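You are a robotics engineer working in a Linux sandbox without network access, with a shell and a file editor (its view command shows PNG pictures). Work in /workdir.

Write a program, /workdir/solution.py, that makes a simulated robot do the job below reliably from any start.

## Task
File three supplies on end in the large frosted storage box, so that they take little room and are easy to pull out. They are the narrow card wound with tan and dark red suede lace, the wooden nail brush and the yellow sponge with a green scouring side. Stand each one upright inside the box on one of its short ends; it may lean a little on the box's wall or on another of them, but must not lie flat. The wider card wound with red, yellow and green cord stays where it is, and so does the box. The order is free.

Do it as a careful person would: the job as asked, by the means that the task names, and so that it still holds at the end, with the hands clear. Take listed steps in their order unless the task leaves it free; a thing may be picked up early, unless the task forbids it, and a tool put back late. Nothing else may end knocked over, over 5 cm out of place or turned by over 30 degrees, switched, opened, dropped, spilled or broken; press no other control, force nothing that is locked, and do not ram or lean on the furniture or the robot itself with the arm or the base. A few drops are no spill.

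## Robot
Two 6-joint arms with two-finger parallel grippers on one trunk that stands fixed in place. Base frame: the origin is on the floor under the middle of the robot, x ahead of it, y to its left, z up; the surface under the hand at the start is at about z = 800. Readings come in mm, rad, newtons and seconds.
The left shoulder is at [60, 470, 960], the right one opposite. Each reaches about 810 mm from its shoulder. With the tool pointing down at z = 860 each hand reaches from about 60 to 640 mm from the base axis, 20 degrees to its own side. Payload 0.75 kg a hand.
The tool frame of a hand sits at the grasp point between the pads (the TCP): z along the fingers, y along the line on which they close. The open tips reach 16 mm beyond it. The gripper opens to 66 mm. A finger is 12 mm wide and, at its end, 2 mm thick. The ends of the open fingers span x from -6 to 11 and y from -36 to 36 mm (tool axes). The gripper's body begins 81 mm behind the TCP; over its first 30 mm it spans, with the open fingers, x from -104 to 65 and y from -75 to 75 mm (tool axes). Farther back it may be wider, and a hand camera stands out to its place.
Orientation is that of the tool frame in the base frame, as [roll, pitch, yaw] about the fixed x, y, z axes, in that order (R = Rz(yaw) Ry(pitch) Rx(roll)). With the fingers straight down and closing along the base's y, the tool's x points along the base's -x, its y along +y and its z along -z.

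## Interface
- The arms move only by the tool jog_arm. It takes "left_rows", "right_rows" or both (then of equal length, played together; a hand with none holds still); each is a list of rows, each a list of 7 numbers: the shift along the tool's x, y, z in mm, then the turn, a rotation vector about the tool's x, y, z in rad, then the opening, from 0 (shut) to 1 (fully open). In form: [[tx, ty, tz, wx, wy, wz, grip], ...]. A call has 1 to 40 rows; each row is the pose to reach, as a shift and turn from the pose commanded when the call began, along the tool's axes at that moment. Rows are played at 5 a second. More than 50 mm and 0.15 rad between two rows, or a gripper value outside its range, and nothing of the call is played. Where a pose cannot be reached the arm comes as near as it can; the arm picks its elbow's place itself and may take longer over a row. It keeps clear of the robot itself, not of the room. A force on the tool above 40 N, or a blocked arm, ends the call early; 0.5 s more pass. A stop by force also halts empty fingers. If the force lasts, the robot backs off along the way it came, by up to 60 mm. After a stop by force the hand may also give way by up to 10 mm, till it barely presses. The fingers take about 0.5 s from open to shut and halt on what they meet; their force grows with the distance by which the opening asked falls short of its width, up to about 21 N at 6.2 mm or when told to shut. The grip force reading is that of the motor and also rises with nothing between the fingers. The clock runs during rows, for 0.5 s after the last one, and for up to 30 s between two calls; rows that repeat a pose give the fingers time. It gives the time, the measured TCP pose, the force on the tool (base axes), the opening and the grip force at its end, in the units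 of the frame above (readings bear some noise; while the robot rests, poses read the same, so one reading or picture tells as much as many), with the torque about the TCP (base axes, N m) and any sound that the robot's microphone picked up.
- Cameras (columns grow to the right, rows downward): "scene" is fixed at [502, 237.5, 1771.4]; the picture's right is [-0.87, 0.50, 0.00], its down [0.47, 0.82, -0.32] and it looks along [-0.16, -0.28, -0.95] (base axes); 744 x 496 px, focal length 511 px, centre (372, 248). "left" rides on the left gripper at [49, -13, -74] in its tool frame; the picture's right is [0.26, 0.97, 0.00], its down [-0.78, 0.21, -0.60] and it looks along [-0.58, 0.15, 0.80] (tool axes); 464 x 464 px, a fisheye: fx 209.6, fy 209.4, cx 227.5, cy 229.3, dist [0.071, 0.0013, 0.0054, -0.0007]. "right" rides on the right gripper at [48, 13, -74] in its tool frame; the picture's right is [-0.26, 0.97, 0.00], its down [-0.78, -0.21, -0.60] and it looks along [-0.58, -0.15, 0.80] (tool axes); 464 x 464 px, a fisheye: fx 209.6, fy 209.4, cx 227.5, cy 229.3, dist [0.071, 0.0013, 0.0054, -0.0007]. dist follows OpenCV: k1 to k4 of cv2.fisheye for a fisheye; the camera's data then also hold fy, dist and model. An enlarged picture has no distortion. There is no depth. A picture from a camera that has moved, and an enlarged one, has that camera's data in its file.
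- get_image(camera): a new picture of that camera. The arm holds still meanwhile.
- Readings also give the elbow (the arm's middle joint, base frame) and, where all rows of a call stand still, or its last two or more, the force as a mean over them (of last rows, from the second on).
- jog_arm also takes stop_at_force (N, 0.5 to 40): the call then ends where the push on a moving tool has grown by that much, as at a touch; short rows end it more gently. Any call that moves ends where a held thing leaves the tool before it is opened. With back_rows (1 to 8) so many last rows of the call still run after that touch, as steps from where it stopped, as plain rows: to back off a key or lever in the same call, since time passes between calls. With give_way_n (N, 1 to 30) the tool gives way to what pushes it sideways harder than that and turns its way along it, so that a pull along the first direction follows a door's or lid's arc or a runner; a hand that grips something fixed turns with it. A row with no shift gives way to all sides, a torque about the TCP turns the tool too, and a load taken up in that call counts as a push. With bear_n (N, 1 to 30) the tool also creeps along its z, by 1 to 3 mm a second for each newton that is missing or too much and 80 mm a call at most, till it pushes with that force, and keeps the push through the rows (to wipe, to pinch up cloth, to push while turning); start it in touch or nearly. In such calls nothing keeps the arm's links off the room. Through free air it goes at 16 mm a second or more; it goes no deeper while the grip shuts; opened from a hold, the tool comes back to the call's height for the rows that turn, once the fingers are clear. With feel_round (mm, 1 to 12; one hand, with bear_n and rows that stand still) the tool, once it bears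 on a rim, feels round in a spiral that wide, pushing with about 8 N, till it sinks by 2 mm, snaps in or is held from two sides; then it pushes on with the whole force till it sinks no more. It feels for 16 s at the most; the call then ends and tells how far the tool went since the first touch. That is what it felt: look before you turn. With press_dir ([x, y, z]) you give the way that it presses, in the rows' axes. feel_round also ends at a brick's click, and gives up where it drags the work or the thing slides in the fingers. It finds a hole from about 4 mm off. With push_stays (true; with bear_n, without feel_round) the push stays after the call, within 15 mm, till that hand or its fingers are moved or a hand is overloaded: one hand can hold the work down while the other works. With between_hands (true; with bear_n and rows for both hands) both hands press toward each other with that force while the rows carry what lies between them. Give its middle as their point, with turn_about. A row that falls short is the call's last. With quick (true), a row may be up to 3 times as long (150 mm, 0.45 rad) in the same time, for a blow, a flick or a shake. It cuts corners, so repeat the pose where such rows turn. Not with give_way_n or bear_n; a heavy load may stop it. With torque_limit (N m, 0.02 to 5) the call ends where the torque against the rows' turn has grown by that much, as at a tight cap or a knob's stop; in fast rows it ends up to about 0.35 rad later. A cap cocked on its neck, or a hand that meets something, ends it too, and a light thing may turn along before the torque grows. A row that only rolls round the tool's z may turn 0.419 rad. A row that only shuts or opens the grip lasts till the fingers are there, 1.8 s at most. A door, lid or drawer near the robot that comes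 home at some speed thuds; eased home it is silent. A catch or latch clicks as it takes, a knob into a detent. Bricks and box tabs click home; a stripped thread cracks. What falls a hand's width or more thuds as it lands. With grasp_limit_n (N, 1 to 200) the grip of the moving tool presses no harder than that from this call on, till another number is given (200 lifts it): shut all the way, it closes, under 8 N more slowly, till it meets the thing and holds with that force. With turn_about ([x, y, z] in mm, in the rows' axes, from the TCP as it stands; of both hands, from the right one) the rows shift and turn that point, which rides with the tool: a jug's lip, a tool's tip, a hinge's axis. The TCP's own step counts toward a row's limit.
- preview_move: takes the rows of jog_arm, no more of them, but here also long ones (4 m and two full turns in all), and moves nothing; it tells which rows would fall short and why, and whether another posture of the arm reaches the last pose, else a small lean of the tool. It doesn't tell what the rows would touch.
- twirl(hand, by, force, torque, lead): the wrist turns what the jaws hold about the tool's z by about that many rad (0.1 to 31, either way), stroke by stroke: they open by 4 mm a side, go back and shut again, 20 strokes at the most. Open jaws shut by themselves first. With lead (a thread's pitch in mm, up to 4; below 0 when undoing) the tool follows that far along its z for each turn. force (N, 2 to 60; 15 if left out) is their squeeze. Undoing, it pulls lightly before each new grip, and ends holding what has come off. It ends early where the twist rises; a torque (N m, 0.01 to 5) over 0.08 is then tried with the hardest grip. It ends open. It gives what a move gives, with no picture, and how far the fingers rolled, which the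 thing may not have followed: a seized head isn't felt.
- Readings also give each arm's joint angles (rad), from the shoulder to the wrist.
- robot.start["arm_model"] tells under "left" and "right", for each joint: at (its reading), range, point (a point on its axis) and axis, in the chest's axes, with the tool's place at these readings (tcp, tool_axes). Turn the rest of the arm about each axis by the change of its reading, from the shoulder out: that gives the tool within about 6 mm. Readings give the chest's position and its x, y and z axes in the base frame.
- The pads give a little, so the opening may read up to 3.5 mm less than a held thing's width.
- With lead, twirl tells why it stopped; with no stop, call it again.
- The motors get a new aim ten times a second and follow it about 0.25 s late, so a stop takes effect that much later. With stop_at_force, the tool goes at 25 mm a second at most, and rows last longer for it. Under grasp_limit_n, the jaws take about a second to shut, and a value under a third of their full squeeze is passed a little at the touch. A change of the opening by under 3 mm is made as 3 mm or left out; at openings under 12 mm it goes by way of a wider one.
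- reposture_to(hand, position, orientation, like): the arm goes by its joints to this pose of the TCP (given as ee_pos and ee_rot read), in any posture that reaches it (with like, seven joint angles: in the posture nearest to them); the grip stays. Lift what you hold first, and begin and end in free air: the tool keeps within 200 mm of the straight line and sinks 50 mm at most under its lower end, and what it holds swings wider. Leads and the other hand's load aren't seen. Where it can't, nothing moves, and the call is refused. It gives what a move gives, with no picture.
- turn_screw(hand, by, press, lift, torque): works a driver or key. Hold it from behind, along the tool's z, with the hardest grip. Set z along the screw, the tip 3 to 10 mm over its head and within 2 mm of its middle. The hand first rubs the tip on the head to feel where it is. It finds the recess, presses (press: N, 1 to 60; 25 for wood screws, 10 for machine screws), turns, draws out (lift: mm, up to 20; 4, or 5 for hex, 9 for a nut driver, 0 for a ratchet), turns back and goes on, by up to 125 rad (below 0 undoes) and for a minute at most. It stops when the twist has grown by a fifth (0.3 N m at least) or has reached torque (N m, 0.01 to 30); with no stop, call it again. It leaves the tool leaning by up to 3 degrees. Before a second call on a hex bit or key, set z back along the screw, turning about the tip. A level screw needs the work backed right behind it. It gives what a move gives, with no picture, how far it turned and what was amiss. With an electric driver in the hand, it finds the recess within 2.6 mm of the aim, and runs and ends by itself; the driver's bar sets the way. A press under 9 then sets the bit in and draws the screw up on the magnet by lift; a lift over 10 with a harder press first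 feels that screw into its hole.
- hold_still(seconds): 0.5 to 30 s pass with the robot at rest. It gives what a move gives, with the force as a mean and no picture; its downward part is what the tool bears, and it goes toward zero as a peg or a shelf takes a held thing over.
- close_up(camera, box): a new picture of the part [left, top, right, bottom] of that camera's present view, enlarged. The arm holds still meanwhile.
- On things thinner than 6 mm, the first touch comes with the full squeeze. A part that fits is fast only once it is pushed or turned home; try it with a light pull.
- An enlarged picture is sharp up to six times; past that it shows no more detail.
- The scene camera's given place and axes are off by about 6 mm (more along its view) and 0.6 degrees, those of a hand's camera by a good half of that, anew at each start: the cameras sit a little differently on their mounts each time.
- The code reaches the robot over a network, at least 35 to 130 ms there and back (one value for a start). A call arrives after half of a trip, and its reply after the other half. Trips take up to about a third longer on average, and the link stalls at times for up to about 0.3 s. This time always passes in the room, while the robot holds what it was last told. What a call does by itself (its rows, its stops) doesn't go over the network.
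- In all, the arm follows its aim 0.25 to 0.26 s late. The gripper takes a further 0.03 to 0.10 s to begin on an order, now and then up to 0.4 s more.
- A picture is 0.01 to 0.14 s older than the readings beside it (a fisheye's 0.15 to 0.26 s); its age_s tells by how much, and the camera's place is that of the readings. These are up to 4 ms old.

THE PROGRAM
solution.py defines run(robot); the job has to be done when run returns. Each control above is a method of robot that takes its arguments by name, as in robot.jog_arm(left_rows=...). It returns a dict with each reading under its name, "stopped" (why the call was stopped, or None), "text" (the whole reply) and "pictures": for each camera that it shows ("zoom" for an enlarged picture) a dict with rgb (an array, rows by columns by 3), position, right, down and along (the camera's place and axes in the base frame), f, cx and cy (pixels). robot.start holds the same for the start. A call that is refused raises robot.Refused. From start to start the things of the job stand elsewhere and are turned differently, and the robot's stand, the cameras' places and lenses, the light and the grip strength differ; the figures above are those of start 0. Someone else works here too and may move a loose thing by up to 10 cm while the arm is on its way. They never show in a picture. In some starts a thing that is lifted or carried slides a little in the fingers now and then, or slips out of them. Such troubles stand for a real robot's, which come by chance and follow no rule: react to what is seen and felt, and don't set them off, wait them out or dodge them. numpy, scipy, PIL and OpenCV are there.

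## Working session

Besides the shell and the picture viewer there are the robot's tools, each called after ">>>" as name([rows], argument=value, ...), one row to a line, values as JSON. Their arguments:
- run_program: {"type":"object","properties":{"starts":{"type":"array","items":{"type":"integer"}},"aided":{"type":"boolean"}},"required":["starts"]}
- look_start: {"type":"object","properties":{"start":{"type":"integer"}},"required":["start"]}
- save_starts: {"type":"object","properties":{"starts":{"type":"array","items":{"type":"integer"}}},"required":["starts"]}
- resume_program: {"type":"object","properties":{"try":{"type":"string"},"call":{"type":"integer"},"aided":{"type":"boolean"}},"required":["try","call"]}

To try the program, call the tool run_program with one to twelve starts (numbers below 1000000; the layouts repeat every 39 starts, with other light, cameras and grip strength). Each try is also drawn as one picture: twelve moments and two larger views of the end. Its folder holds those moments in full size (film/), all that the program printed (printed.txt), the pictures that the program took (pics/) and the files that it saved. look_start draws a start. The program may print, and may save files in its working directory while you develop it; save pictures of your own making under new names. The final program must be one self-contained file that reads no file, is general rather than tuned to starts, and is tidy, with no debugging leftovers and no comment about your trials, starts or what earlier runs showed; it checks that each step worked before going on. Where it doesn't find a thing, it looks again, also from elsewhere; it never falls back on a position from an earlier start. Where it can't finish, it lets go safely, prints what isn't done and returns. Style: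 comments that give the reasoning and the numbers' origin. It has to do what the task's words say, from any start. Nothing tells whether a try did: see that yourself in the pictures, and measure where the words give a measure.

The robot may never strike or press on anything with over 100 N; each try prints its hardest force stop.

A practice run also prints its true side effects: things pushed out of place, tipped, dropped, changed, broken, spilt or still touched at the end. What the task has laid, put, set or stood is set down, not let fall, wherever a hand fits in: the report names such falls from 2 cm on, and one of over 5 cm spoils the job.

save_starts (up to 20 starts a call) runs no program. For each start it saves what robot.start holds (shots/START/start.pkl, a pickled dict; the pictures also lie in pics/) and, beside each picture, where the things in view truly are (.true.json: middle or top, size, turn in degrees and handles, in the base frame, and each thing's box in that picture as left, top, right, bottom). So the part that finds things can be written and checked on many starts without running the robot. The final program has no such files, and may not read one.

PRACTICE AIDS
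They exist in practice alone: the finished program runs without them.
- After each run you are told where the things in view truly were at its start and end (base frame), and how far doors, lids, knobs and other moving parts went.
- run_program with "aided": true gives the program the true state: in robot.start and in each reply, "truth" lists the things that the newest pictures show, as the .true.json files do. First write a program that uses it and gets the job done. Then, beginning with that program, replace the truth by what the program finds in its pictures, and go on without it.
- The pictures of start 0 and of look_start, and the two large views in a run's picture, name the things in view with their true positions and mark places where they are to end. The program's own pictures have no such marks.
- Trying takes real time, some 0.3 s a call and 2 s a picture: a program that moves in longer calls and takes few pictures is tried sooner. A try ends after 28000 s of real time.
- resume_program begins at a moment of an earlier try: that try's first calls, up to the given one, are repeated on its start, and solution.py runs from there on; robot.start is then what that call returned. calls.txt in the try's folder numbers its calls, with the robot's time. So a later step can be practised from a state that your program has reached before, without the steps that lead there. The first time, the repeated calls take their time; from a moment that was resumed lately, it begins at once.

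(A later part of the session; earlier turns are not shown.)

>>> run_program(starts=[312,313,314,315,316,317,318,319,320,321,322,323], aided=false)

```text
start 312: the program ran to its end; ended at 356 s after 188 calls; force stops 0; side effects: none; picture: runs/040_start312/film.png
truly, at the start (base frame, mm): suede lace card middle [365.0, 87.0, 812.0], turned 13.0 degrees; frosted storage box top [412.0, -172.0, 803.0], turned 95.0 degrees; nail brush middle [451.0, 150.0, 817.0], turned -99.0 degrees; sponge middle [451.0, 285.0, 816.0]; frosted storage box middle [412.0, -172.0, 852.0], turned 95.0 degrees; copper ring middle [572.0, 495.0, 807.0], turned -90.0 degrees; gold ring middle [606.0, 486.0, 807.0], turned -90.0 degrees; ring dish middle [590.0, 500.0, 808.0], turned -90.0 degrees; silver ring middle [598.0, 518.0, 807.0], turned -90.0 degrees; brass bangle middle [700.0, 465.0, 808.0], turned -90.0 degrees; polishing cloth middle [618.0, 60.0, 813.0], its own corners [[680.0, 45.0, 811.0], [662.0, 106.0, 815.0], [549.0, 93.0, 811.0], [571.0, 11.0, 811.0]], 46% lying open; rouge cloth middle [624.0, 65.0, 813.0], its own corners [[689.0, 52.0, 813.0], [670.0, 106.0, 813.0], [561.0, 77.0, 814.0], [575.0, 22.0, 813.0]], 100% lying open; gold chain spool middle [724.0, 149.0, 834.0], turned -90.0 degrees; silver display tray middle [595.0, 635.0, 804.0], turned -86.0 degrees; letter punch middle [792.0, 234.0, 836.0], turned -79.0 degrees; silver chain spool middle [731.0, 68.0, 829.0], turned -90.0 degrees
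truly, at the end (base frame, mm): suede lace card middle [464.0, -310.0, 857.0], turned -175.0 degrees; frosted storage box top [412.0, -172.0, 803.0], turned 95.0 degrees; nail brush middle [388.0, -310.0, 850.0], turned -85.0 degrees; sponge middle [456.0, -256.0, 851.0]; frosted storage box middle [412.0, -172.0, 852.0], turned 95.0 degrees; polishing cloth middle [618.0, 60.0, 813.0], its own corners [[680.0, 45.0, 811.0], [662.0, 106.0, 815.0], [549.0, 93.0, 811.0], [571.0, 11.0, 811.0]], 46% lying open; clear cord bag middle [701.0, -52.0, 822.0]; rouge cloth middle [624.0, 65.0, 813.0], its own corners [[689.0, 52.0, 813.0], [670.0, 106.0, 813.0], [561.0, 77.0, 814.0], [575.0, 22.0, 813.0]], 100% lying open; coil winder crank middle [703.0, -420.0, 903.0], turned to 0.0 degrees (shut 0.0, open 360.0); leather cord card middle [730.0, -34.0, 817.0], turned -90.0 degrees; gold chain spool middle [724.0, 149.0, 834.0], turned -90.0 degrees; copper wire reel middle [734.0, -370.0, 848.0], turned to 0.0 degrees (shut 0.0, open 360.0)
truly, parts that move: spray bottle trigger turns from 0 (shut) to 20 (open) degrees: -0 at the start, -0 to -0 on the way, -0 at the end; coil winder crank turns from 0 (shut) to 360 (open) degrees: 0 at the start, 0 to 0 on the way, 0 at the end; copper wire reel turns from 0 (shut) to 360 (open) degrees: 0 at the start, 0 to 0 on the way, 0 at the end; punch guide turns from 0 (shut) to 100 (open) degrees: -0 at the start, -0 to -0 on the way, -0 at the end; punch case lid turns from 0 (shut) to 105 (open) degrees: -0 at the start, -0 to -0 on the way, -0 at the end
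nail brush: the left hand does not see it where it should be
suede lace card: stands in the box
sponge: stands in the box
nail brush: stands in the box

start 313: the program ran to its end; ended at 320 s after 167 calls; force stops 0; side effects: none; picture: runs/040_start313/film.png
truly, at the start (base frame, mm): suede lace card middle [298.0, 152.0, 812.0], turned -98.0 degrees; frosted storage box top [349.0, -171.0, 803.0], turned 71.0 degrees; nail brush middle [319.0, 228.0, 817.0], turned -7.0 degrees; sponge middle [383.0, 393.0, 816.0]; frosted storage box middle [349.0, -171.0, 852.0], turned 71.0 degrees; polishing cloth middle [618.0, 110.0, 813.0], its own corners [[680.0, 95.0, 811.0], [662.0, 156.0, 815.0], [549.0, 143.0, 811.0], [571.0, 61.0, 811.0]], 46% lying open; rouge cloth middle [624.0, 115.0, 813.0], its own corners [[689.0, 102.0, 813.0], [670.0, 156.0, 813.0], [561.0, 127.0, 814.0], [575.0, 72.0, 813.0]], 100% lying open
truly, at the end (base frame, mm): suede lace card middle [344.0, -319.0, 857.0], turned 161.0 degrees; frosted storage box top [349.0, -171.0, 803.0], turned 71.0 degrees; nail brush middle [276.0, -277.0, 851.0], turned 69.0 degrees; sponge middle [359.0, -263.0, 851.0]; frosted storage box middle [349.0, -171.0, 852.0], turned 71.0 degrees; polishing cloth middle [618.0, 110.0, 813.0], its own corners [[680.0, 95.0, 811.0], [662.0, 156.0, 815.0], [549.0, 143.0, 811.0], [571.0, 61.0, 811.0]], 46% lying open; rouge cloth middle [624.0, 115.0, 813.0], its own corners [[689.0, 102.0, 813.0], [670.0, 156.0, 813.0], [561.0, 127.0, 814.0], [575.0, 72.0, 813.0]], 100% lying open; gold chain spool middle [724.0, 199.0, 834.0], turned -90.0 degrees; coil winder crank middle [703.0, -370.0, 903.0], turned to 0.0 degrees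 (shut 0.0, open 360.0); silver chain spool middle [731.0, 118.0, 829.0], turned -90.0 degrees; copper ring middle [572.0, 545.0, 807.0], turned -90.0 degrees; clear cord bag middle [701.0, -2.0, 822.0]; gold ring middle [606.0, 536.0, 807.0], turned -90.0 degrees
truly, parts that move: spray bottle trigger turns from 0 (shut) to 20 (open) degrees: -0 at the start, -0 to -0 on the way, -0 at the end; coil winder crank turns from 0 (shut) to 360 (open) degrees: 0 at the start, 0 to 0 on the way, 0 at the end; copper wire reel turns from 0 (shut) to 360 (open) degrees: 0 at the start, 0 to 0 on the way, 0 at the end; ultrasonic cleaner start key slides from 0 (shut) to 2 (open) mm: -0 at the start, -0 to -0 on the way, -0 at the end; punch case lid turns from 0 (shut) to 105 (open) degrees: -0 at the start, -0 to -0 on the way, -0 at the end
suede lace card: stands in the box
sponge: stands in the box
nail brush: stands in the box

start 314: the program ran to its end; ended at 320 s after 167 calls; force stops 0; side effects: none; picture: runs/040_start314/film.png
truly, at the start (base frame, mm): suede lace card middle [368.0, 172.0, 812.0], turned 102.0 degrees; frosted storage box top [364.0, -183.0, 803.0], turned -84.0 degrees; nail brush middle [411.0, 301.0, 817.0], turned 14.0 degrees; sponge middle [381.0, 390.0, 816.0]; frosted storage box middle [364.0, -183.0, 852.0], turned -84.0 degrees; copper ring middle [572.0, 545.0, 807.0], turned -90.0 degrees; polishing cloth middle [618.0, 110.0, 813.0], its own corners [[680.0, 95.0, 811.0], [662.0, 156.0, 815.0], [549.0, 143.0, 811.0], [571.0, 61.0, 811.0]], 46% lying open; ring dish middle [590.0, 550.0, 808.0], turned -90.0 degrees; gold ring middle [606.0, 536.0, 807.0], turned -90.0 degrees; rouge cloth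 middle [624.0, 115.0, 813.0], its own corners [[689.0, 102.0, 813.0], [670.0, 156.0, 813.0], [561.0, 127.0, 814.0], [575.0, 72.0, 813.0]], 100% lying open; silver ring middle [598.0, 568.0, 807.0], turned -90.0 degrees; brass bangle middle [700.0, 515.0, 808.0], turned -90.0 degrees; gold chain spool middle [724.0, 199.0, 834.0], turned -90.0 degrees; clear cord bag middle [701.0, -2.0, 822.0]
truly, at the end (base frame, mm): suede lace card middle [426.0, -318.0, 857.0], turned -175.0 degrees; frosted storage box top [364.0, -183.0, 803.0], turned -84.0 degrees; nail brush middle [346.0, -321.0, 850.0], turned 96.0 degrees; sponge middle [410.0, -262.0, 851.0]; frosted storage box middle [364.0, -183.0, 852.0], turned -84.0 degrees; polishing cloth middle [618.0, 110.0, 813.0], its own corners [[680.0, 95.0, 811.0], [662.0, 156.0, 815.0], [549.0, 143.0, 811.0], [571.0, 61.0, 811.0]], 46% lying open; rouge cloth middle [624.0, 115.0, 813.0], its own corners [[689.0, 102.0, 813.0], [670.0, 156.0, 813.0], [561.0, 127.0, 814.0], [575.0, 72.0, 813.0]], 100% lying open; coil winder crank middle [703.0, -370.0, 903.0], turned to 0.0 degrees (shut 0.0, open 360.0); gold chain spool middle [724.0, 199.0, 834.0], turned -90.0 degrees; copper wire reel middle [734.0, -320.0, 848.0], turned to 0.0 degrees (shut 0.0, open 360.0); copper ring middle [572.0, 545.0, 807.0], turned -90.0 degrees; clear cord bag middle [701.0, -2.0, 822.0]
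truly, parts that move: spray bottle trigger turns from 0 (shut) to 20 (open) degrees: -0 at the start, -0 to -0 on the way, -0 at the end; coil winder crank turns from 0 (shut) to 360 (open) degrees: 0 at the start, 0 to 0 on the way, 0 at the end; copper wire reel turns from 0 (shut) to 360 (open) degrees: 0 at the start, 0 to 0 on the way, 0 at the end; punch case lid turns from 0 (shut) to 105 (open) degrees: -0 at the start, -0 to -0 on the way, -0 at the end; punch guide turns from 0 (shut) to 100 (open) degrees: -0 at the start, -0 to -0 on the way, -0 at the end
suede lace card: stands in the box
sponge: stands in the box
nail brush: stands in the box

start 315: the program ran to its end; ended at 361 s after 190 calls; force stops 0; side effects: none; picture: runs/040_start315/film.png
truly, at the start (base frame, mm): suede lace card middle [436.0, 122.0, 812.0], turned -105.0 degrees; frosted storage box top [368.0, -163.0, 803.0], turned 80.0 degrees; nail brush middle [312.0, 267.0, 817.0], turned 6.0 degrees; sponge middle [396.0, 354.0, 816.0]; frosted storage box middle [368.0, -163.0, 852.0], turned 80.0 degrees; polishing cloth middle [618.0, 60.0, 813.0], its own corners [[680.0, 45.0, 811.0], [662.0, 106.0, 815.0], [549.0, 93.0, 811.0], [571.0, 11.0, 811.0]], 46% lying open; copper ring middle [572.0, 495.0, 807.0], turned -90.0 degrees; rouge cloth middle [624.0, 65.0, 813.0], its own corners [[689.0, 52.0, 813.0], [670.0, 106.0, 813.0], [561.0, 77.0, 814.0], [575.0, 22.0, 813.0]], 100% lying open; ring dish middle [590.0, 500.0, 808.0], turned -90.0 degrees; gold ring middle [606.0, 486.0, 807.0], turned -90.0 degrees; silver ring middle [598.0, 518.0, 807.0], turned -90.0 degrees; clear cord bag middle [701.0, -52.0, 822.0]; brass bangle middle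 [700.0, 465.0, 808.0], turned -90.0 degrees; leather cord card middle [730.0, -35.0, 817.0], turned -90.0 degrees; silver display tray middle [595.0, 635.0, 804.0], turned -86.0 degrees; silver chain spool middle [731.0, 68.0, 829.0], turned -90.0 degrees
truly, at the end (base frame, mm): suede lace card middle [386.0, -310.0, 857.0], turned 170.0 degrees; frosted storage box top [368.0, -163.0, 803.0], turned 80.0 degrees; nail brush middle [311.0, -290.0, 850.0], turned 80.0 degrees; sponge middle [388.0, -253.0, 851.0]; frosted storage box middle [368.0, -163.0, 852.0], turned 80.0 degrees; polishing cloth middle [618.0, 60.0, 813.0], its own corners [[680.0, 45.0, 811.0], [662.0, 106.0, 815.0], [549.0, 93.0, 811.0], [571.0, 11.0, 811.0]], 46% lying open; rouge cloth middle [624.0, 65.0, 813.0], its own corners [[689.0, 52.0, 813.0], [670.0, 106.0, 813.0], [561.0, 77.0, 814.0], [575.0, 22.0, 813.0]], 100% lying open; copper ring middle [572.0, 495.0, 807.0], turned -90.0 degrees; gold ring middle [606.0, 486.0, 807.0], turned -90.0 degrees; ring dish middle [590.0, 500.0, 808.0], turned -90.0 degrees; gold chain spool middle [724.0, 149.0, 834.0], turned -90.0 degrees; clear cord bag middle [701.0, -52.0, 822.0]; silver ring middle [598.0, 518.0, 807.0], turned -90.0 degrees; coil winder crank middle [703.0, -420.0, 903.0], turned to 0.0 degrees (shut 0.0, open 360.0); leather cord card middle [730.0, -35.0, 817.0], turned -90.0 degrees; silver chain spool middle [731.0, 68.0, 829.0], turned -90.0 degrees
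truly, parts that move: spray bottle trigger turns from 0 (shut) to 20 (open) degrees: -0 at the start, -0 to -0 on the way, -0 at the end; coil winder crank turns from 0 (shut) to 360 (open) degrees: 0 at the start, 0 to 0 on the way, 0 at the end; copper wire reel turns from 0 (shut) to 360 (open) degrees: 0 at the start, 0 to 0 on the way, 0 at the end; punch case lid turns from 0 (shut) to 105 (open) degrees: -0 at the start, -0 to -0 on the way, -0 at the end; ultrasonic cleaner start key slides from 0 (shut) to 2 (open) mm: -0 at the start, -0 to -0 on the way, -0 at the end
nail brush: the left hand does not see it where it should be
suede lace card: stands in the box
sponge: stands in the box
nail brush: stands in the box

start 316: the program ran to its end; ended at 345 s after 185 calls; force stops 0; side effects: none; picture: runs/040_start316/film.png
truly, at the start (base frame, mm): suede lace card middle [401.0, 58.0, 812.0], turned 89.0 degrees; frosted storage box top [319.0, -186.0, 803.0], turned -113.0 degrees; nail brush middle [262.0, 263.0, 817.0], turned -112.0 degrees; sponge middle [408.0, 195.0, 816.0]; coil winder crank middle [653.0, -420.0, 903.0], turned to 0.0 degrees (shut 0.0, open 360.0); hammer middle [525.0, -550.0, 816.0], turned -90.0 degrees; frosted storage box middle [319.0, -186.0, 852.0], turned -113.0 degrees; copper wire reel middle [684.0, -370.0, 848.0], turned to 0.0 degrees (shut 0.0, open 360.0); punch guide middle [685.0, -595.0, 836.0], turned to -0.0 degrees (shut 0.0, open 100.0); stamping jig middle [680.0, -595.0, 821.0], turned -90.0 degrees; polishing cloth middle [568.0, 60.0, 813.0], its own corners [[630.0, 45.0, 811.0], [612.0, 106.0, 815.0], [499.0, 93.0, 811.0], [521.0, 11.0, 811.0]], 46% lying open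; rouge cloth middle [574.0, 65.0, 813.0], its own corners [[639.0, 52.0, 813.0], [620.0, 106.0, 813.0], [511.0, 77.0, 814.0], [525.0, 22.0, 813.0]], 100% lying open; ring dish middle [540.0, 500.0, 808.0], turned -90.0 degrees; hole press lever middle [731.0, -717.0, 983.0], turned to -0.0 degrees (shut 0.0, open 123.0); gold chain spool middle [674.0, 149.0, 834.0], turned -90.0 degrees; pliers middle [541.0, -823.0, 808.0], turned 0.0 degrees
truly, at the end (base frame, mm): suede lace card middle [303.0, -333.0, 857.0], turned 157.0 degrees; frosted storage box top [319.0, -186.0, 803.0], turned -113.0 degrees; nail brush middle [233.0, -296.0, 850.0], turned -113.0 degrees; sponge middle [318.0, -278.0, 851.0]; frosted storage box middle [319.0, -186.0, 852.0], turned -113.0 degrees; polishing cloth middle [568.0, 60.0, 813.0], its own corners [[630.0, 45.0, 811.0], [612.0, 106.0, 815.0], [499.0, 93.0, 811.0], [521.0, 11.0, 811.0]], 46% lying open; rouge cloth middle [574.0, 65.0, 813.0], its own corners [[639.0, 52.0, 813.0], [620.0, 106.0, 813.0], [511.0, 77.0, 814.0], [525.0, 22.0, 813.0]], 100% lying open; gold chain spool middle [674.0, 149.0, 834.0], turned -90.0 degrees; gold ring middle [556.0, 486.0, 807.0], turned -90.0 degrees; ring dish middle [540.0, 500.0, 808.0], turned -90.0 degrees; silver chain spool middle [681.0, 68.0, 829.0], turned -90.0 degrees; clear cord bag middle [651.0, -52.0, 822.0]; coil winder crank middle [653.0, -420.0, 903.0], turned to 0.0 degrees (shut 0.0, open 360.0); brass bangle middle [650.0, 465.0, 808.0], turned -90.0 degrees; punch case lid middle [776.0, 164.0, 857.0], turned to -0.0 degrees (shut 0.0, open 105.0)
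truly, parts that move: coil winder crank turns from 0 (shut) to 360 (open) degrees: 0 at the start, 0 to 0 on the way, 0 at the end; copper wire reel turns from 0 (shut) to 360 (open) degrees: 0 at the start, 0 to 0 on the way, 0 at the end; punch guide turns from 0 (shut) to 100 (open) degrees: -0 at the start, -0 to -0 on the way, -0 at the end; hole press lever turns from 0 (shut) to 123 (open) degrees: -0 at the start, -0 to -0 on the way, -0 at the end; spray bottle trigger turns from 0 (shut) to 20 (open) degrees: -0 at the start, -0 to -0 on the way, -0 at the end; hole press ram slides from 0 (shut) to 28 (open) mm: 0 at the start, 0 to 0 on the way, 0 at the end; punch case lid turns from 0 (shut) to 105 (open) degrees: -0 at the start, -0 to -0 on the way, -0 at the end
nail brush: the left hand does not see it where it should be
suede lace card: stands in the box
sponge: stands in the box
nail brush: stands in the box

start 317: the program ran to its end; ended at 316 s after 169 calls; force stops 0; side effects: none; picture: runs/040_start317/film.png
truly, at the start (base frame, mm): suede lace card middle [409.0, 207.0, 812.0], turned 60.0 degrees; frosted storage box top [394.0, -80.0, 803.0], turned 110.0 degrees; nail brush middle [317.0, 397.0, 817.0], turned 92.0 degrees; sponge middle [448.0, 397.0, 816.0]; frosted storage box middle [394.0, -80.0, 852.0], turned 110.0 degrees; copper ring middle [622.0, 545.0, 807.0], turned -90.0 degrees; ring dish middle [640.0, 550.0, 808.0], turned -90.0 degrees; gold ring middle [656.0, 536.0, 807.0], turned -90.0 degrees; silver ring middle [648.0, 568.0, 807.0], turned -90.0 degrees; polishing cloth middle [668.0, 110.0, 813.0], its own corners [[730.0, 95.0, 811.0], [712.0, 156.0, 815.0], [599.0, 143.0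, 811.0], [621.0, 61.0, 811.0]], 46% lying open; rouge cloth middle [674.0, 115.0, 813.0], its own corners [[739.0, 102.0, 813.0], [720.0, 156.0, 813.0], [611.0, 127.0, 814.0], [625.0, 72.0, 813.0]], 100% lying open
truly, at the end (base frame, mm): suede lace card middle [480.0, -200.0, 857.0], turned -161.0 degrees; frosted storage box top [394.0, -80.0, 803.0], turned 110.0 degrees; nail brush middle [407.0, -220.0, 851.0], turned 110.0 degrees; sponge middle [459.0, -149.0, 851.0]; frosted storage box middle [394.0, -80.0, 852.0], turned 110.0 degrees; polishing cloth middle [668.0, 110.0, 813.0], its own corners [[730.0, 95.0, 811.0], [712.0, 156.0, 815.0], [599.0, 143.0, 811.0], [621.0, 61.0, 811.0]], 46% lying open; rouge cloth middle [674.0, 115.0, 813.0], its own corners [[739.0, 102.0, 813.0], [720.0, 156.0, 813.0], [611.0, 127.0, 814.0], [625.0, 72.0, 813.0]], 100% lying open; clear cord bag middle [751.0, -2.0, 822.0]; gold chain spool middle [774.0, 199.0, 834.0], turned -90.0 degrees
truly, parts that move: spray bottle trigger turns from 0 (shut) to 20 (open) degrees: -0 at the start, -0 to -0 on the way, -0 at the end; coil winder crank turns from 0 (shut) to 360 (open) degrees: 0 at the start, 0 to 0 on the way, 0 at the end; copper wire reel turns from 0 (shut) to 360 (open) degrees: 0 at the start, 0 to 0 on the way, 0 at the end; ultrasonic cleaner start key slides from 0 (shut) to 2 (open) mm: -0 at the start, -0 to -0 on the way, -0 at the end
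suede lace card: stands in the box
sponge: stands in the box
nail brush: stands in the box

start 318: the program ran to its end; ended at 315 s after 164 calls; force stops 0; side effects: none; picture: runs/040_start318/film.png
truly, at the start (base frame, mm): suede lace card middle [417.0, 35.0, 812.0], turned -112.0 degrees; frosted storage box top [438.0, -237.0, 803.0], turned -99.0 degrees; nail brush middle [345.0, 253.0, 817.0], turned -52.0 degrees; sponge middle [476.0, 198.0, 816.0]; frosted storage box middle [438.0, -237.0, 852.0], turned -99.0 degrees; polishing cloth middle [668.0, 60.0, 813.0], its own corners [[730.0, 45.0, 811.0], [712.0, 106.0, 815.0], [599.0, 93.0, 811.0], [621.0, 11.0, 811.0]], 46% lying open; rouge cloth middle [674.0, 65.0, 813.0], its own corners [[739.0, 52.0, 813.0], [720.0, 106.0, 813.0], [611.0, 77.0, 814.0], [625.0, 22.0, 813.0]], 100% lying open; clear cord bag middle [751.0, -52.0, 822.0]
truly, at the end (base frame, mm): suede lace card middle [460.0, -384.0, 857.0], turned 171.0 degrees; frosted storage box top [438.0, -237.0, 803.0], turned -99.0 degrees; nail brush middle [383.0, -364.0, 850.0], turned 81.0 degrees; sponge middle [458.0, -330.0, 851.0]; frosted storage box middle [438.0, -237.0, 852.0], turned -99.0 degrees; coil winder crank middle [753.0, -420.0, 903.0], turned to 0.0 degrees (shut 0.0, open 360.0); polishing cloth middle [668.0, 60.0, 813.0], its own corners [[730.0, 45.0, 811.0], [712.0, 106.0, 815.0], [599.0, 93.0, 811.0], [621.0, 11.0, 811.0]], 46% lying open; rouge cloth middle [674.0, 65.0, 813.0], its own corners [[739.0, 52.0, 813.0], [720.0, 106.0, 813.0], [611.0, 77.0, 814.0], [625.0, 22.0, 813.0]], 100% lying open; copper wire reel middle [784.0, -370.0, 848.0], turned to 0.0 degrees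 (shut 0.0, open 360.0); clear cord bag middle [751.0, -52.0, 822.0]; copper ring middle [622.0, 495.0, 807.0], turned -90.0 degrees; gold ring middle [656.0, 486.0, 807.0], turned -90.0 degrees; ring dish middle [640.0, 500.0, 808.0], turned -90.0 degrees
truly, parts that move: spray bottle trigger turns from 0 (shut) to 20 (open) degrees: -0 at the start, -0 to -0 on the way, -0 at the end; coil winder crank turns from 0 (shut) to 360 (open) degrees: 0 at the start, 0 to 0 on the way, 0 at the end; copper wire reel turns from 0 (shut) to 360 (open) degrees: 0 at the start, 0 to 0 on the way, 0 at the end; punch guide turns from 0 (shut) to 100 (open) degrees: -0 at the start, -0 to -0 on the way, -0 at the end; punch case lid turns from 0 (shut) to 105 (open) degrees: -0 at the start, -0 to -0 on the way, -0 at the end
suede lace card: stands in the box
sponge: stands in the box
nail brush: stands in the box

start 319: the program ran to its end; ended at 314 s after 166 calls; force stops 0; side effects: none; picture: runs/040_start319/film.png
truly, at the start (base frame, mm): suede lace card middle [260.0, 165.0, 812.0], turned 135.0 degrees; frosted storage box top [324.0, -99.0, 803.0], turned 70.0 degrees; nail brush middle [280.0, 280.0, 817.0], turned 0.0 degrees; sponge middle [284.0, 369.0, 816.0]; frosted storage box middle [324.0, -99.0, 852.0], turned 70.0 degrees; polishing cloth middle [568.0, 110.0, 813.0], its own corners [[630.0, 95.0, 811.0], [612.0, 156.0, 815.0], [499.0, 143.0, 811.0], [521.0, 61.0, 811.0]], 46% lying open; rouge cloth middle [574.0, 115.0, 813.0], its own corners [[639.0, 102.0, 813.0], [620.0, 156.0, 813.0], [511.0, 127.0, 814.0], [525.0, 72.0, 813.0]], 100% lying open; clear cord bag middle [651.0, -2.0, 822.0]; copper ring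 middle [522.0, 545.0, 807.0], turned -90.0 degrees; leather cord card middle [680.0, 15.0, 817.0], turned -90.0 degrees; ring dish middle [540.0, 550.0, 808.0], turned -90.0 degrees; gold ring middle [556.0, 536.0, 807.0], turned -90.0 degrees; silver chain spool middle [681.0, 118.0, 829.0], turned -90.0 degrees; silver ring middle [548.0, 568.0, 807.0], turned -90.0 degrees; gold chain spool middle [674.0, 199.0, 834.0], turned -90.0 degrees; brass bangle middle [650.0, 515.0, 808.0], turned -90.0 degrees
truly, at the end (base frame, mm): suede lace card middle [312.0, -247.0, 857.0], turned 159.0 degrees; frosted storage box top [323.0, -99.0, 803.0], turned 70.0 degrees; nail brush middle [242.0, -214.0, 850.0], turned 70.0 degrees; sponge middle [329.0, -190.0, 851.0]; frosted storage box middle [323.0, -99.0, 852.0], turned 70.0 degrees; polishing cloth middle [568.0, 110.0, 813.0], its own corners [[630.0, 95.0, 811.0], [612.0, 156.0, 815.0], [499.0, 143.0, 811.0], [521.0, 61.0, 811.0]], 46% lying open; rouge cloth middle [574.0, 115.0, 813.0], its own corners [[639.0, 102.0, 813.0], [620.0, 156.0, 813.0], [511.0, 127.0, 814.0], [525.0, 72.0, 813.0]], 100% lying open; gold chain spool middle [674.0, 199.0, 834.0], turned -90.0 degrees; silver chain spool middle [681.0, 118.0, 829.0], turned -90.0 degrees; clear cord bag middle [651.0, -2.0, 822.0]; ring dish middle [540.0, 550.0, 808.0], turned -90.0 degrees; leather cord card middle [680.0, 15.0, 817.0], turned -90.0 degrees; coil winder crank middle [653.0, -370.0, 903.0], turned to 0.0 degrees (shut 0.0, open 360.0)
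truly, parts that move: spray bottle trigger turns from 0 (shut) to 20 (open) degrees: -0 at the start, -0 to -0 on the way, -0 at the end; coil winder crank turns from 0 (shut) to 360 (open) degrees: 0 at the start, 0 to 0 on the way, 0 at the end; hole press ram slides from 0 (shut) to 28 (open) mm: 0 at the start, 0 to 0 on the way, 0 at the end; hole press lever turns from 0 (shut) to 123 (open) degrees: -0 at the start, -0 to -0 on the way, -0 at the end; punch case lid turns from 0 (shut) to 105 (open) degrees: -0 at the start, -0 to -0 on the way, -0 at the end; copper wire reel turns from 0 (shut) to 360 (open) degrees: 0 at the start, 0 to 0 on the way, 0 at the end
suede lace card: stands in the box
sponge: stands in the box
nail brush: stands in the box

start 320: the program ran to its end; ended at 296 s after 162 calls; force stops 0; side effects: none; picture: runs/040_start320/film.png
truly, at the start (base frame, mm): suede lace card middle [308.0, 86.0, 812.0], turned 180.0 degrees; frosted storage box top [332.0, -171.0, 803.0], turned 77.0 degrees; nail brush middle [302.0, 233.0, 817.0], turned -168.0 degrees; sponge middle [352.0, 324.0, 816.0]; frosted storage box middle [332.0, -171.0, 852.0], turned 77.0 degrees; copper ring middle [572.0, 495.0, 807.0], turned -90.0 degrees; ring dish middle [590.0, 500.0, 808.0], turned -90.0 degrees; gold ring middle [606.0, 486.0, 807.0], turned -90.0 degrees; silver ring middle [598.0, 518.0, 807.0], turned -90.0 degrees; polishing cloth middle [618.0, 60.0, 813.0], its own corners [[680.0, 45.0, 811.0], [662.0, 106.0, 815.0], [549.0, 93.0, 811.0], [571.0, 11.0, 811.0]], 46% lying open; rouge cloth middle [624.0, 65.0, 813.0], its own corners [[689.0, 52.0, 813.0], [670.0, 106.0, 813.0], [561.0, 77.0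, 814.0], [575.0, 22.0, 813.0]], 100% lying open; brass bangle middle [700.0, 465.0, 808.0], turned -90.0 degrees; clear cord bag middle [701.0, -52.0, 822.0]; silver display tray middle [595.0, 635.0, 804.0], turned -86.0 degrees; leather cord card middle [730.0, -35.0, 817.0], turned -90.0 degrees; silver chain spool middle [731.0, 68.0, 829.0], turned -90.0 degrees
truly, at the end (base frame, mm): suede lace card middle [344.0, -318.0, 857.0], turned 166.0 degrees; frosted storage box top [332.0, -171.0, 803.0], turned 77.0 degrees; nail brush middle [266.0, -293.0, 850.0], turned -103.0 degrees; sponge middle [352.0, -262.0, 851.0]; frosted storage box middle [332.0, -171.0, 852.0], turned 77.0 degrees; polishing cloth middle [618.0, 60.0, 813.0], its own corners [[680.0, 45.0, 811.0], [662.0, 106.0, 815.0], [549.0, 93.0, 811.0], [571.0, 11.0, 811.0]], 46% lying open; rouge cloth middle [624.0, 65.0, 813.0], its own corners [[689.0, 52.0, 813.0], [670.0, 106.0, 813.0], [561.0, 77.0, 814.0], [575.0, 22.0, 813.0]], 100% lying open; gold chain spool middle [724.0, 149.0, 834.0], turned -90.0 degrees; clear cord bag middle [701.0, -52.0, 822.0]; silver chain spool middle [731.0, 68.0, 829.0], turned -90.0 degrees
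truly, parts that move: spray bottle trigger turns from 0 (shut) to 20 (open) degrees: -0 at the start, -0 to -0 on the way, -0 at the end; coil winder crank turns from 0 (shut) to 360 (open) degrees: 0 at the start, 0 to 0 on the way, 0 at the end; copper wire reel turns from 0 (shut) to 360 (open) degrees: 0 at the start, 0 to 0 on the way, 0 at the end
suede lace card: stands in the box
sponge: stands in the box
nail brush: stands in the box

start 321: the program ran to its end; ended at 309 s after 166 calls; force stops 0; side effects: none; picture: runs/040_start321/film.png
truly, at the start (base frame, mm): suede lace card middle [373.0, 119.0, 812.0], turned 29.0 degrees; frosted storage box top [384.0, -207.0, 803.0], turned -106.0 degrees; nail brush middle [365.0, 475.0, 817.0], turned -81.0 degrees; sponge middle [520.0, 312.0, 816.0]; frosted storage box middle [384.0, -207.0, 852.0], turned -106.0 degrees; polishing cloth middle [668.0, 160.0, 813.0], its own corners [[730.0, 145.0, 811.0], [712.0, 206.0, 815.0], [599.0, 193.0, 811.0], [621.0, 111.0, 811.0]], 46% lying open; rouge cloth middle [674.0, 165.0, 813.0], its own corners [[739.0, 152.0, 813.0], [720.0, 206.0, 813.0], [611.0, 177.0, 814.0], [625.0, 122.0, 813.0]], 100% lying open; clear cord bag middle [751.0, 48.0, 822.0]
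truly, at the end (base frame, mm): suede lace card middle [384.0, -355.0, 857.0], turned 163.0 degrees; frosted storage box top [384.0, -207.0, 803.0], turned -106.0 degrees; nail brush middle [314.0, -328.0, 850.0], turned -106.0 degrees; sponge middle [400.0, -300.0, 851.0]; frosted storage box middle [384.0, -207.0, 852.0], turned -106.0 degrees; polishing cloth middle [668.0, 160.0, 813.0], its own corners [[730.0, 145.0, 811.0], [712.0, 206.0, 815.0], [599.0, 193.0, 811.0], [621.0, 111.0, 811.0]], 46% lying open; rouge cloth middle [674.0, 165.0, 813.0], its own corners [[739.0, 152.0, 813.0], [720.0, 206.0, 813.0], [611.0, 177.0, 814.0], [625.0, 122.0, 813.0]], 100% lying open; coil winder crank middle [753.0, -320.0, 903.0], turned to 0.0 degrees (shut 0.0, open 360.0)
truly, parts that move: spray bottle trigger turns from 0 (shut) to 20 (open) degrees: -0 at the start, -0 to -0 on the way, -0 at the end; coil winder crank turns from 0 (shut) to 360 (open) degrees: 0 at the start, 0 to 0 on the way, 0 at the end; copper wire reel turns from 0 (shut) to 360 (open) degrees: 0 at the start, 0 to 0 on the way, 0 at the end; punch guide turns from 0 (shut) to 100 (open) degrees: -0 at the start, -0 to -0 on the way, -0 at the end; punch case lid turns from 0 (shut) to 105 (open) degrees: -0 at the start, -0 to -0 on the way, -0 at the end
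suede lace card: stands in the box
sponge: stands in the box
nail brush: stands in the box

start 322: the program ran to its end; ended at 341 s after 170 calls; force stops 0; side effects: none; picture: runs/040_start322/film.png
truly, at the start (base frame, mm): suede lace card middle [296.0, 62.0, 812.0], turned -139.0 degrees; frosted storage box top [336.0, -236.0, 803.0], turned -90.0 degrees; nail brush middle [302.0, 219.0, 817.0], turned -13.0 degrees; sponge middle [342.0, 327.0, 816.0]; frosted storage box middle [336.0, -236.0, 852.0], turned -90.0 degrees; copper ring middle [572.0, 495.0, 807.0], turned -90.0 degrees; ring dish middle [590.0, 500.0, 808.0], turned -90.0 degrees; gold ring middle [606.0, 486.0, 807.0], turned -90.0 degrees; silver ring middle [598.0, 518.0, 807.0], turned -90.0 degrees; polishing cloth middle [618.0, 60.0, 813.0], its own corners [[680.0, 45.0, 811.0], [662.0, 106.0, 815.0], [549.0, 93.0, 811.0], [571.0, 11.0, 811.0]], 46% lying open; rouge cloth middle [624.0, 65.0, 813.0], its own corners [[689.0, 52.0, 813.0], [670.0, 106.0, 813.0], [561.0, 77.0, 814.0], [575.0, 22.0, 813.0]], 100% lying open; brass bangle middle [700.0, 465.0, 808.0], turned -90.0 degrees; silver display tray middle [595.0, 635.0, 804.0], turned -86.0 degrees; clear cord bag middle [701.0, -52.0, 822.0]; ultrasonic cleaner start key middle [749.0, 570.0, 846.0], slid to -0.0 (shut 0.0, open 2.0); spray bottle middle [565.0, 775.0, 935.0], turned -90.0 degrees
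truly, at the end (base frame, mm): suede lace card middle [372.0, -379.0, 857.0], turned 179.0 degrees; frosted storage box top [336.0, -237.0, 803.0], turned -90.0 degrees; nail brush middle [300.0, -372.0, 850.0], turned 90.0 degrees; sponge middle [374.0, -320.0, 851.0]; frosted storage box middle [336.0, -237.0, 852.0], turned -90.0 degrees; polishing cloth middle [618.0, 60.0, 813.0], its own corners [[680.0, 45.0, 811.0], [662.0, 106.0, 815.0], [549.0, 93.0, 811.0], [571.0, 11.0, 811.0]], 46% lying open; rouge cloth middle [624.0, 65.0, 813.0], its own corners [[689.0, 52.0, 813.0], [670.0, 106.0, 813.0], [561.0, 77.0, 814.0], [575.0, 22.0, 813.0]], 100% lying open; gold chain spool middle [724.0, 149.0, 834.0], turned -90.0 degrees; gold ring middle [606.0, 486.0, 807.0], turned -90.0 degrees; ring dish middle [590.0, 500.0, 808.0], turned -90.0 degrees; coil winder crank middle [703.0, -420.0, 903.0], turned to 0.0 degrees (shut 0.0, open 360.0); silver ring middle [598.0, 518.0, 807.0], turned -90.0 degrees; silver chain spool middle [731.0, 68.0, 829.0], turned -90.0 degrees
truly, parts that move: ultrasonic cleaner start key slides from 0 (shut) to 2 (open) mm: -0 at the start, -0 to -0 on the way, -0 at the end; spray bottle trigger turns from 0 (shut) to 20 (open) degrees: -0 at the start, -0 to -0 on the way, -0 at the end; coil winder crank turns from 0 (shut) to 360 (open) degrees: 0 at the start, 0 to 0 on the way, 0 at the end; copper wire reel turns from 0 (shut) to 360 (open) degrees: 0 at the start, 0 to 0 on the way, 0 at the end; punch guide turns from 0 (shut) to 100 (open) degrees: -0 at the start, -0 to -0 on the way, -0 at the end
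suede lace card: stands in the box
sponge: stands in the box
nail brush: stands in the box

start 323: the program ran to its end; ended at 312 s after 165 calls; force stops 0; side effects: none; picture: runs/040_start323/film.png
truly, at the start (base frame, mm): suede lace card middle [342.0, 196.0, 812.0], turned 29.0 degrees; frosted storage box top [356.0, -161.0, 803.0], turned -76.0 degrees; nail brush middle [301.0, 349.0, 817.0], turned 82.0 degrees; sponge middle [411.0, 436.0, 816.0]; frosted storage box middle [356.0, -161.0, 852.0], turned -76.0 degrees; copper ring middle [572.0, 595.0, 807.0], turned -90.0 degrees; ring dish middle [590.0, 600.0, 808.0], turned -90.0 degrees; gold ring middle [606.0, 586.0, 807.0], turned -90.0 degrees; silver ring middle [598.0, 618.0, 807.0], turned -90.0 degrees; polishing cloth middle [618.0, 160.0, 813.0], its own corners [[680.0, 145.0, 811.0], [662.0, 206.0, 815.0], [549.0, 193.0, 811.0], [571.0, 111.0, 811.0]], 46% lying open; rouge cloth middle [624.0, 165.0, 813.0], its own corners [[690.0, 152.0, 813.0], [670.0, 206.0, 813.0], [561.0, 177.0, 814.0], [575.0, 122.0, 813.0]], 100% lying open; brass bangle middle [700.0, 565.0, 808.0], turned -90.0 degrees
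truly, at the end (base frame, mm): suede lace card middle [427.0, -289.0, 857.0], turned -166.0 degrees; frosted storage box top [356.0, -161.0, 803.0], turned -76.0 degrees; nail brush middle [353.0, -301.0, 850.0], turned 104.0 degrees; sponge middle [412.0, -232.0, 851.0]; frosted storage box middle [356.0, -161.0, 852.0], turned -76.0 degrees; polishing cloth middle [618.0, 160.0, 813.0], its own corners [[680.0, 145.0, 811.0], [662.0, 206.0, 815.0], [549.0, 193.0, 811.0], [571.0, 111.0, 811.0]], 46% lying open; rouge cloth middle [624.0, 165.0, 813.0], its own corners [[690.0, 152.0, 813.0], [670.0, 206.0, 813.0], [561.0, 177.0, 814.0], [575.0, 122.0, 813.0]], 100% lying open; coil winder crank middle [703.0, -320.0, 903.0], turned to 0.0 degrees (shut 0.0, open 360.0); gold chain spool middle [724.0, 249.0, 834.0], turned -90.0 degrees; silver chain spool middle [731.0, 168.0, 829.0], turned -90.0 degrees; copper wire reel middle [734.0, -270.0, 848.0], turned to 0.0 degrees (shut 0.0, open 360.0); clear cord bag middle [701.0, 48.0, 822.0]
truly, parts that move: spray bottle trigger turns from 0 (shut) to 20 (open) degrees: -0 at the start, -0 to -0 on the way, -0 at the end; coil winder crank turns from 0 (shut) to 360 (open) degrees: 0 at the start, 0 to 0 on the way, 0 at the end; copper wire reel turns from 0 (shut) to 360 (open) degrees: 0 at the start, 0 to 0 on the way, 0 at the end; punch guide turns from 0 (shut) to 100 (open) degrees: -0 at the start, -0 to -0 on the way, -0 at the end
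suede lace card: stands in the box
sponge: stands in the box
nail brush: stands in the box
```

```bash
cd /workdir && cmp solution.py dev/final.py && echo same && wc -l solution.py && ls runs | tail -15 && ls runs/040_start312 runs/040_start313
```

```text
same
1398 solution.py
039_start100
039_start104
039_start106
040_start312
040_start313
040_start314
040_start315
040_start316
040_start317
040_start318
040_start319
040_start320
040_start321
040_start322
040_start323
runs/040_start312:
calls.txt
film
film.png
pics
printed.txt
solution.py

runs/040_start313:
calls.txt
film
film.png
pics
printed.txt
solution.py
```

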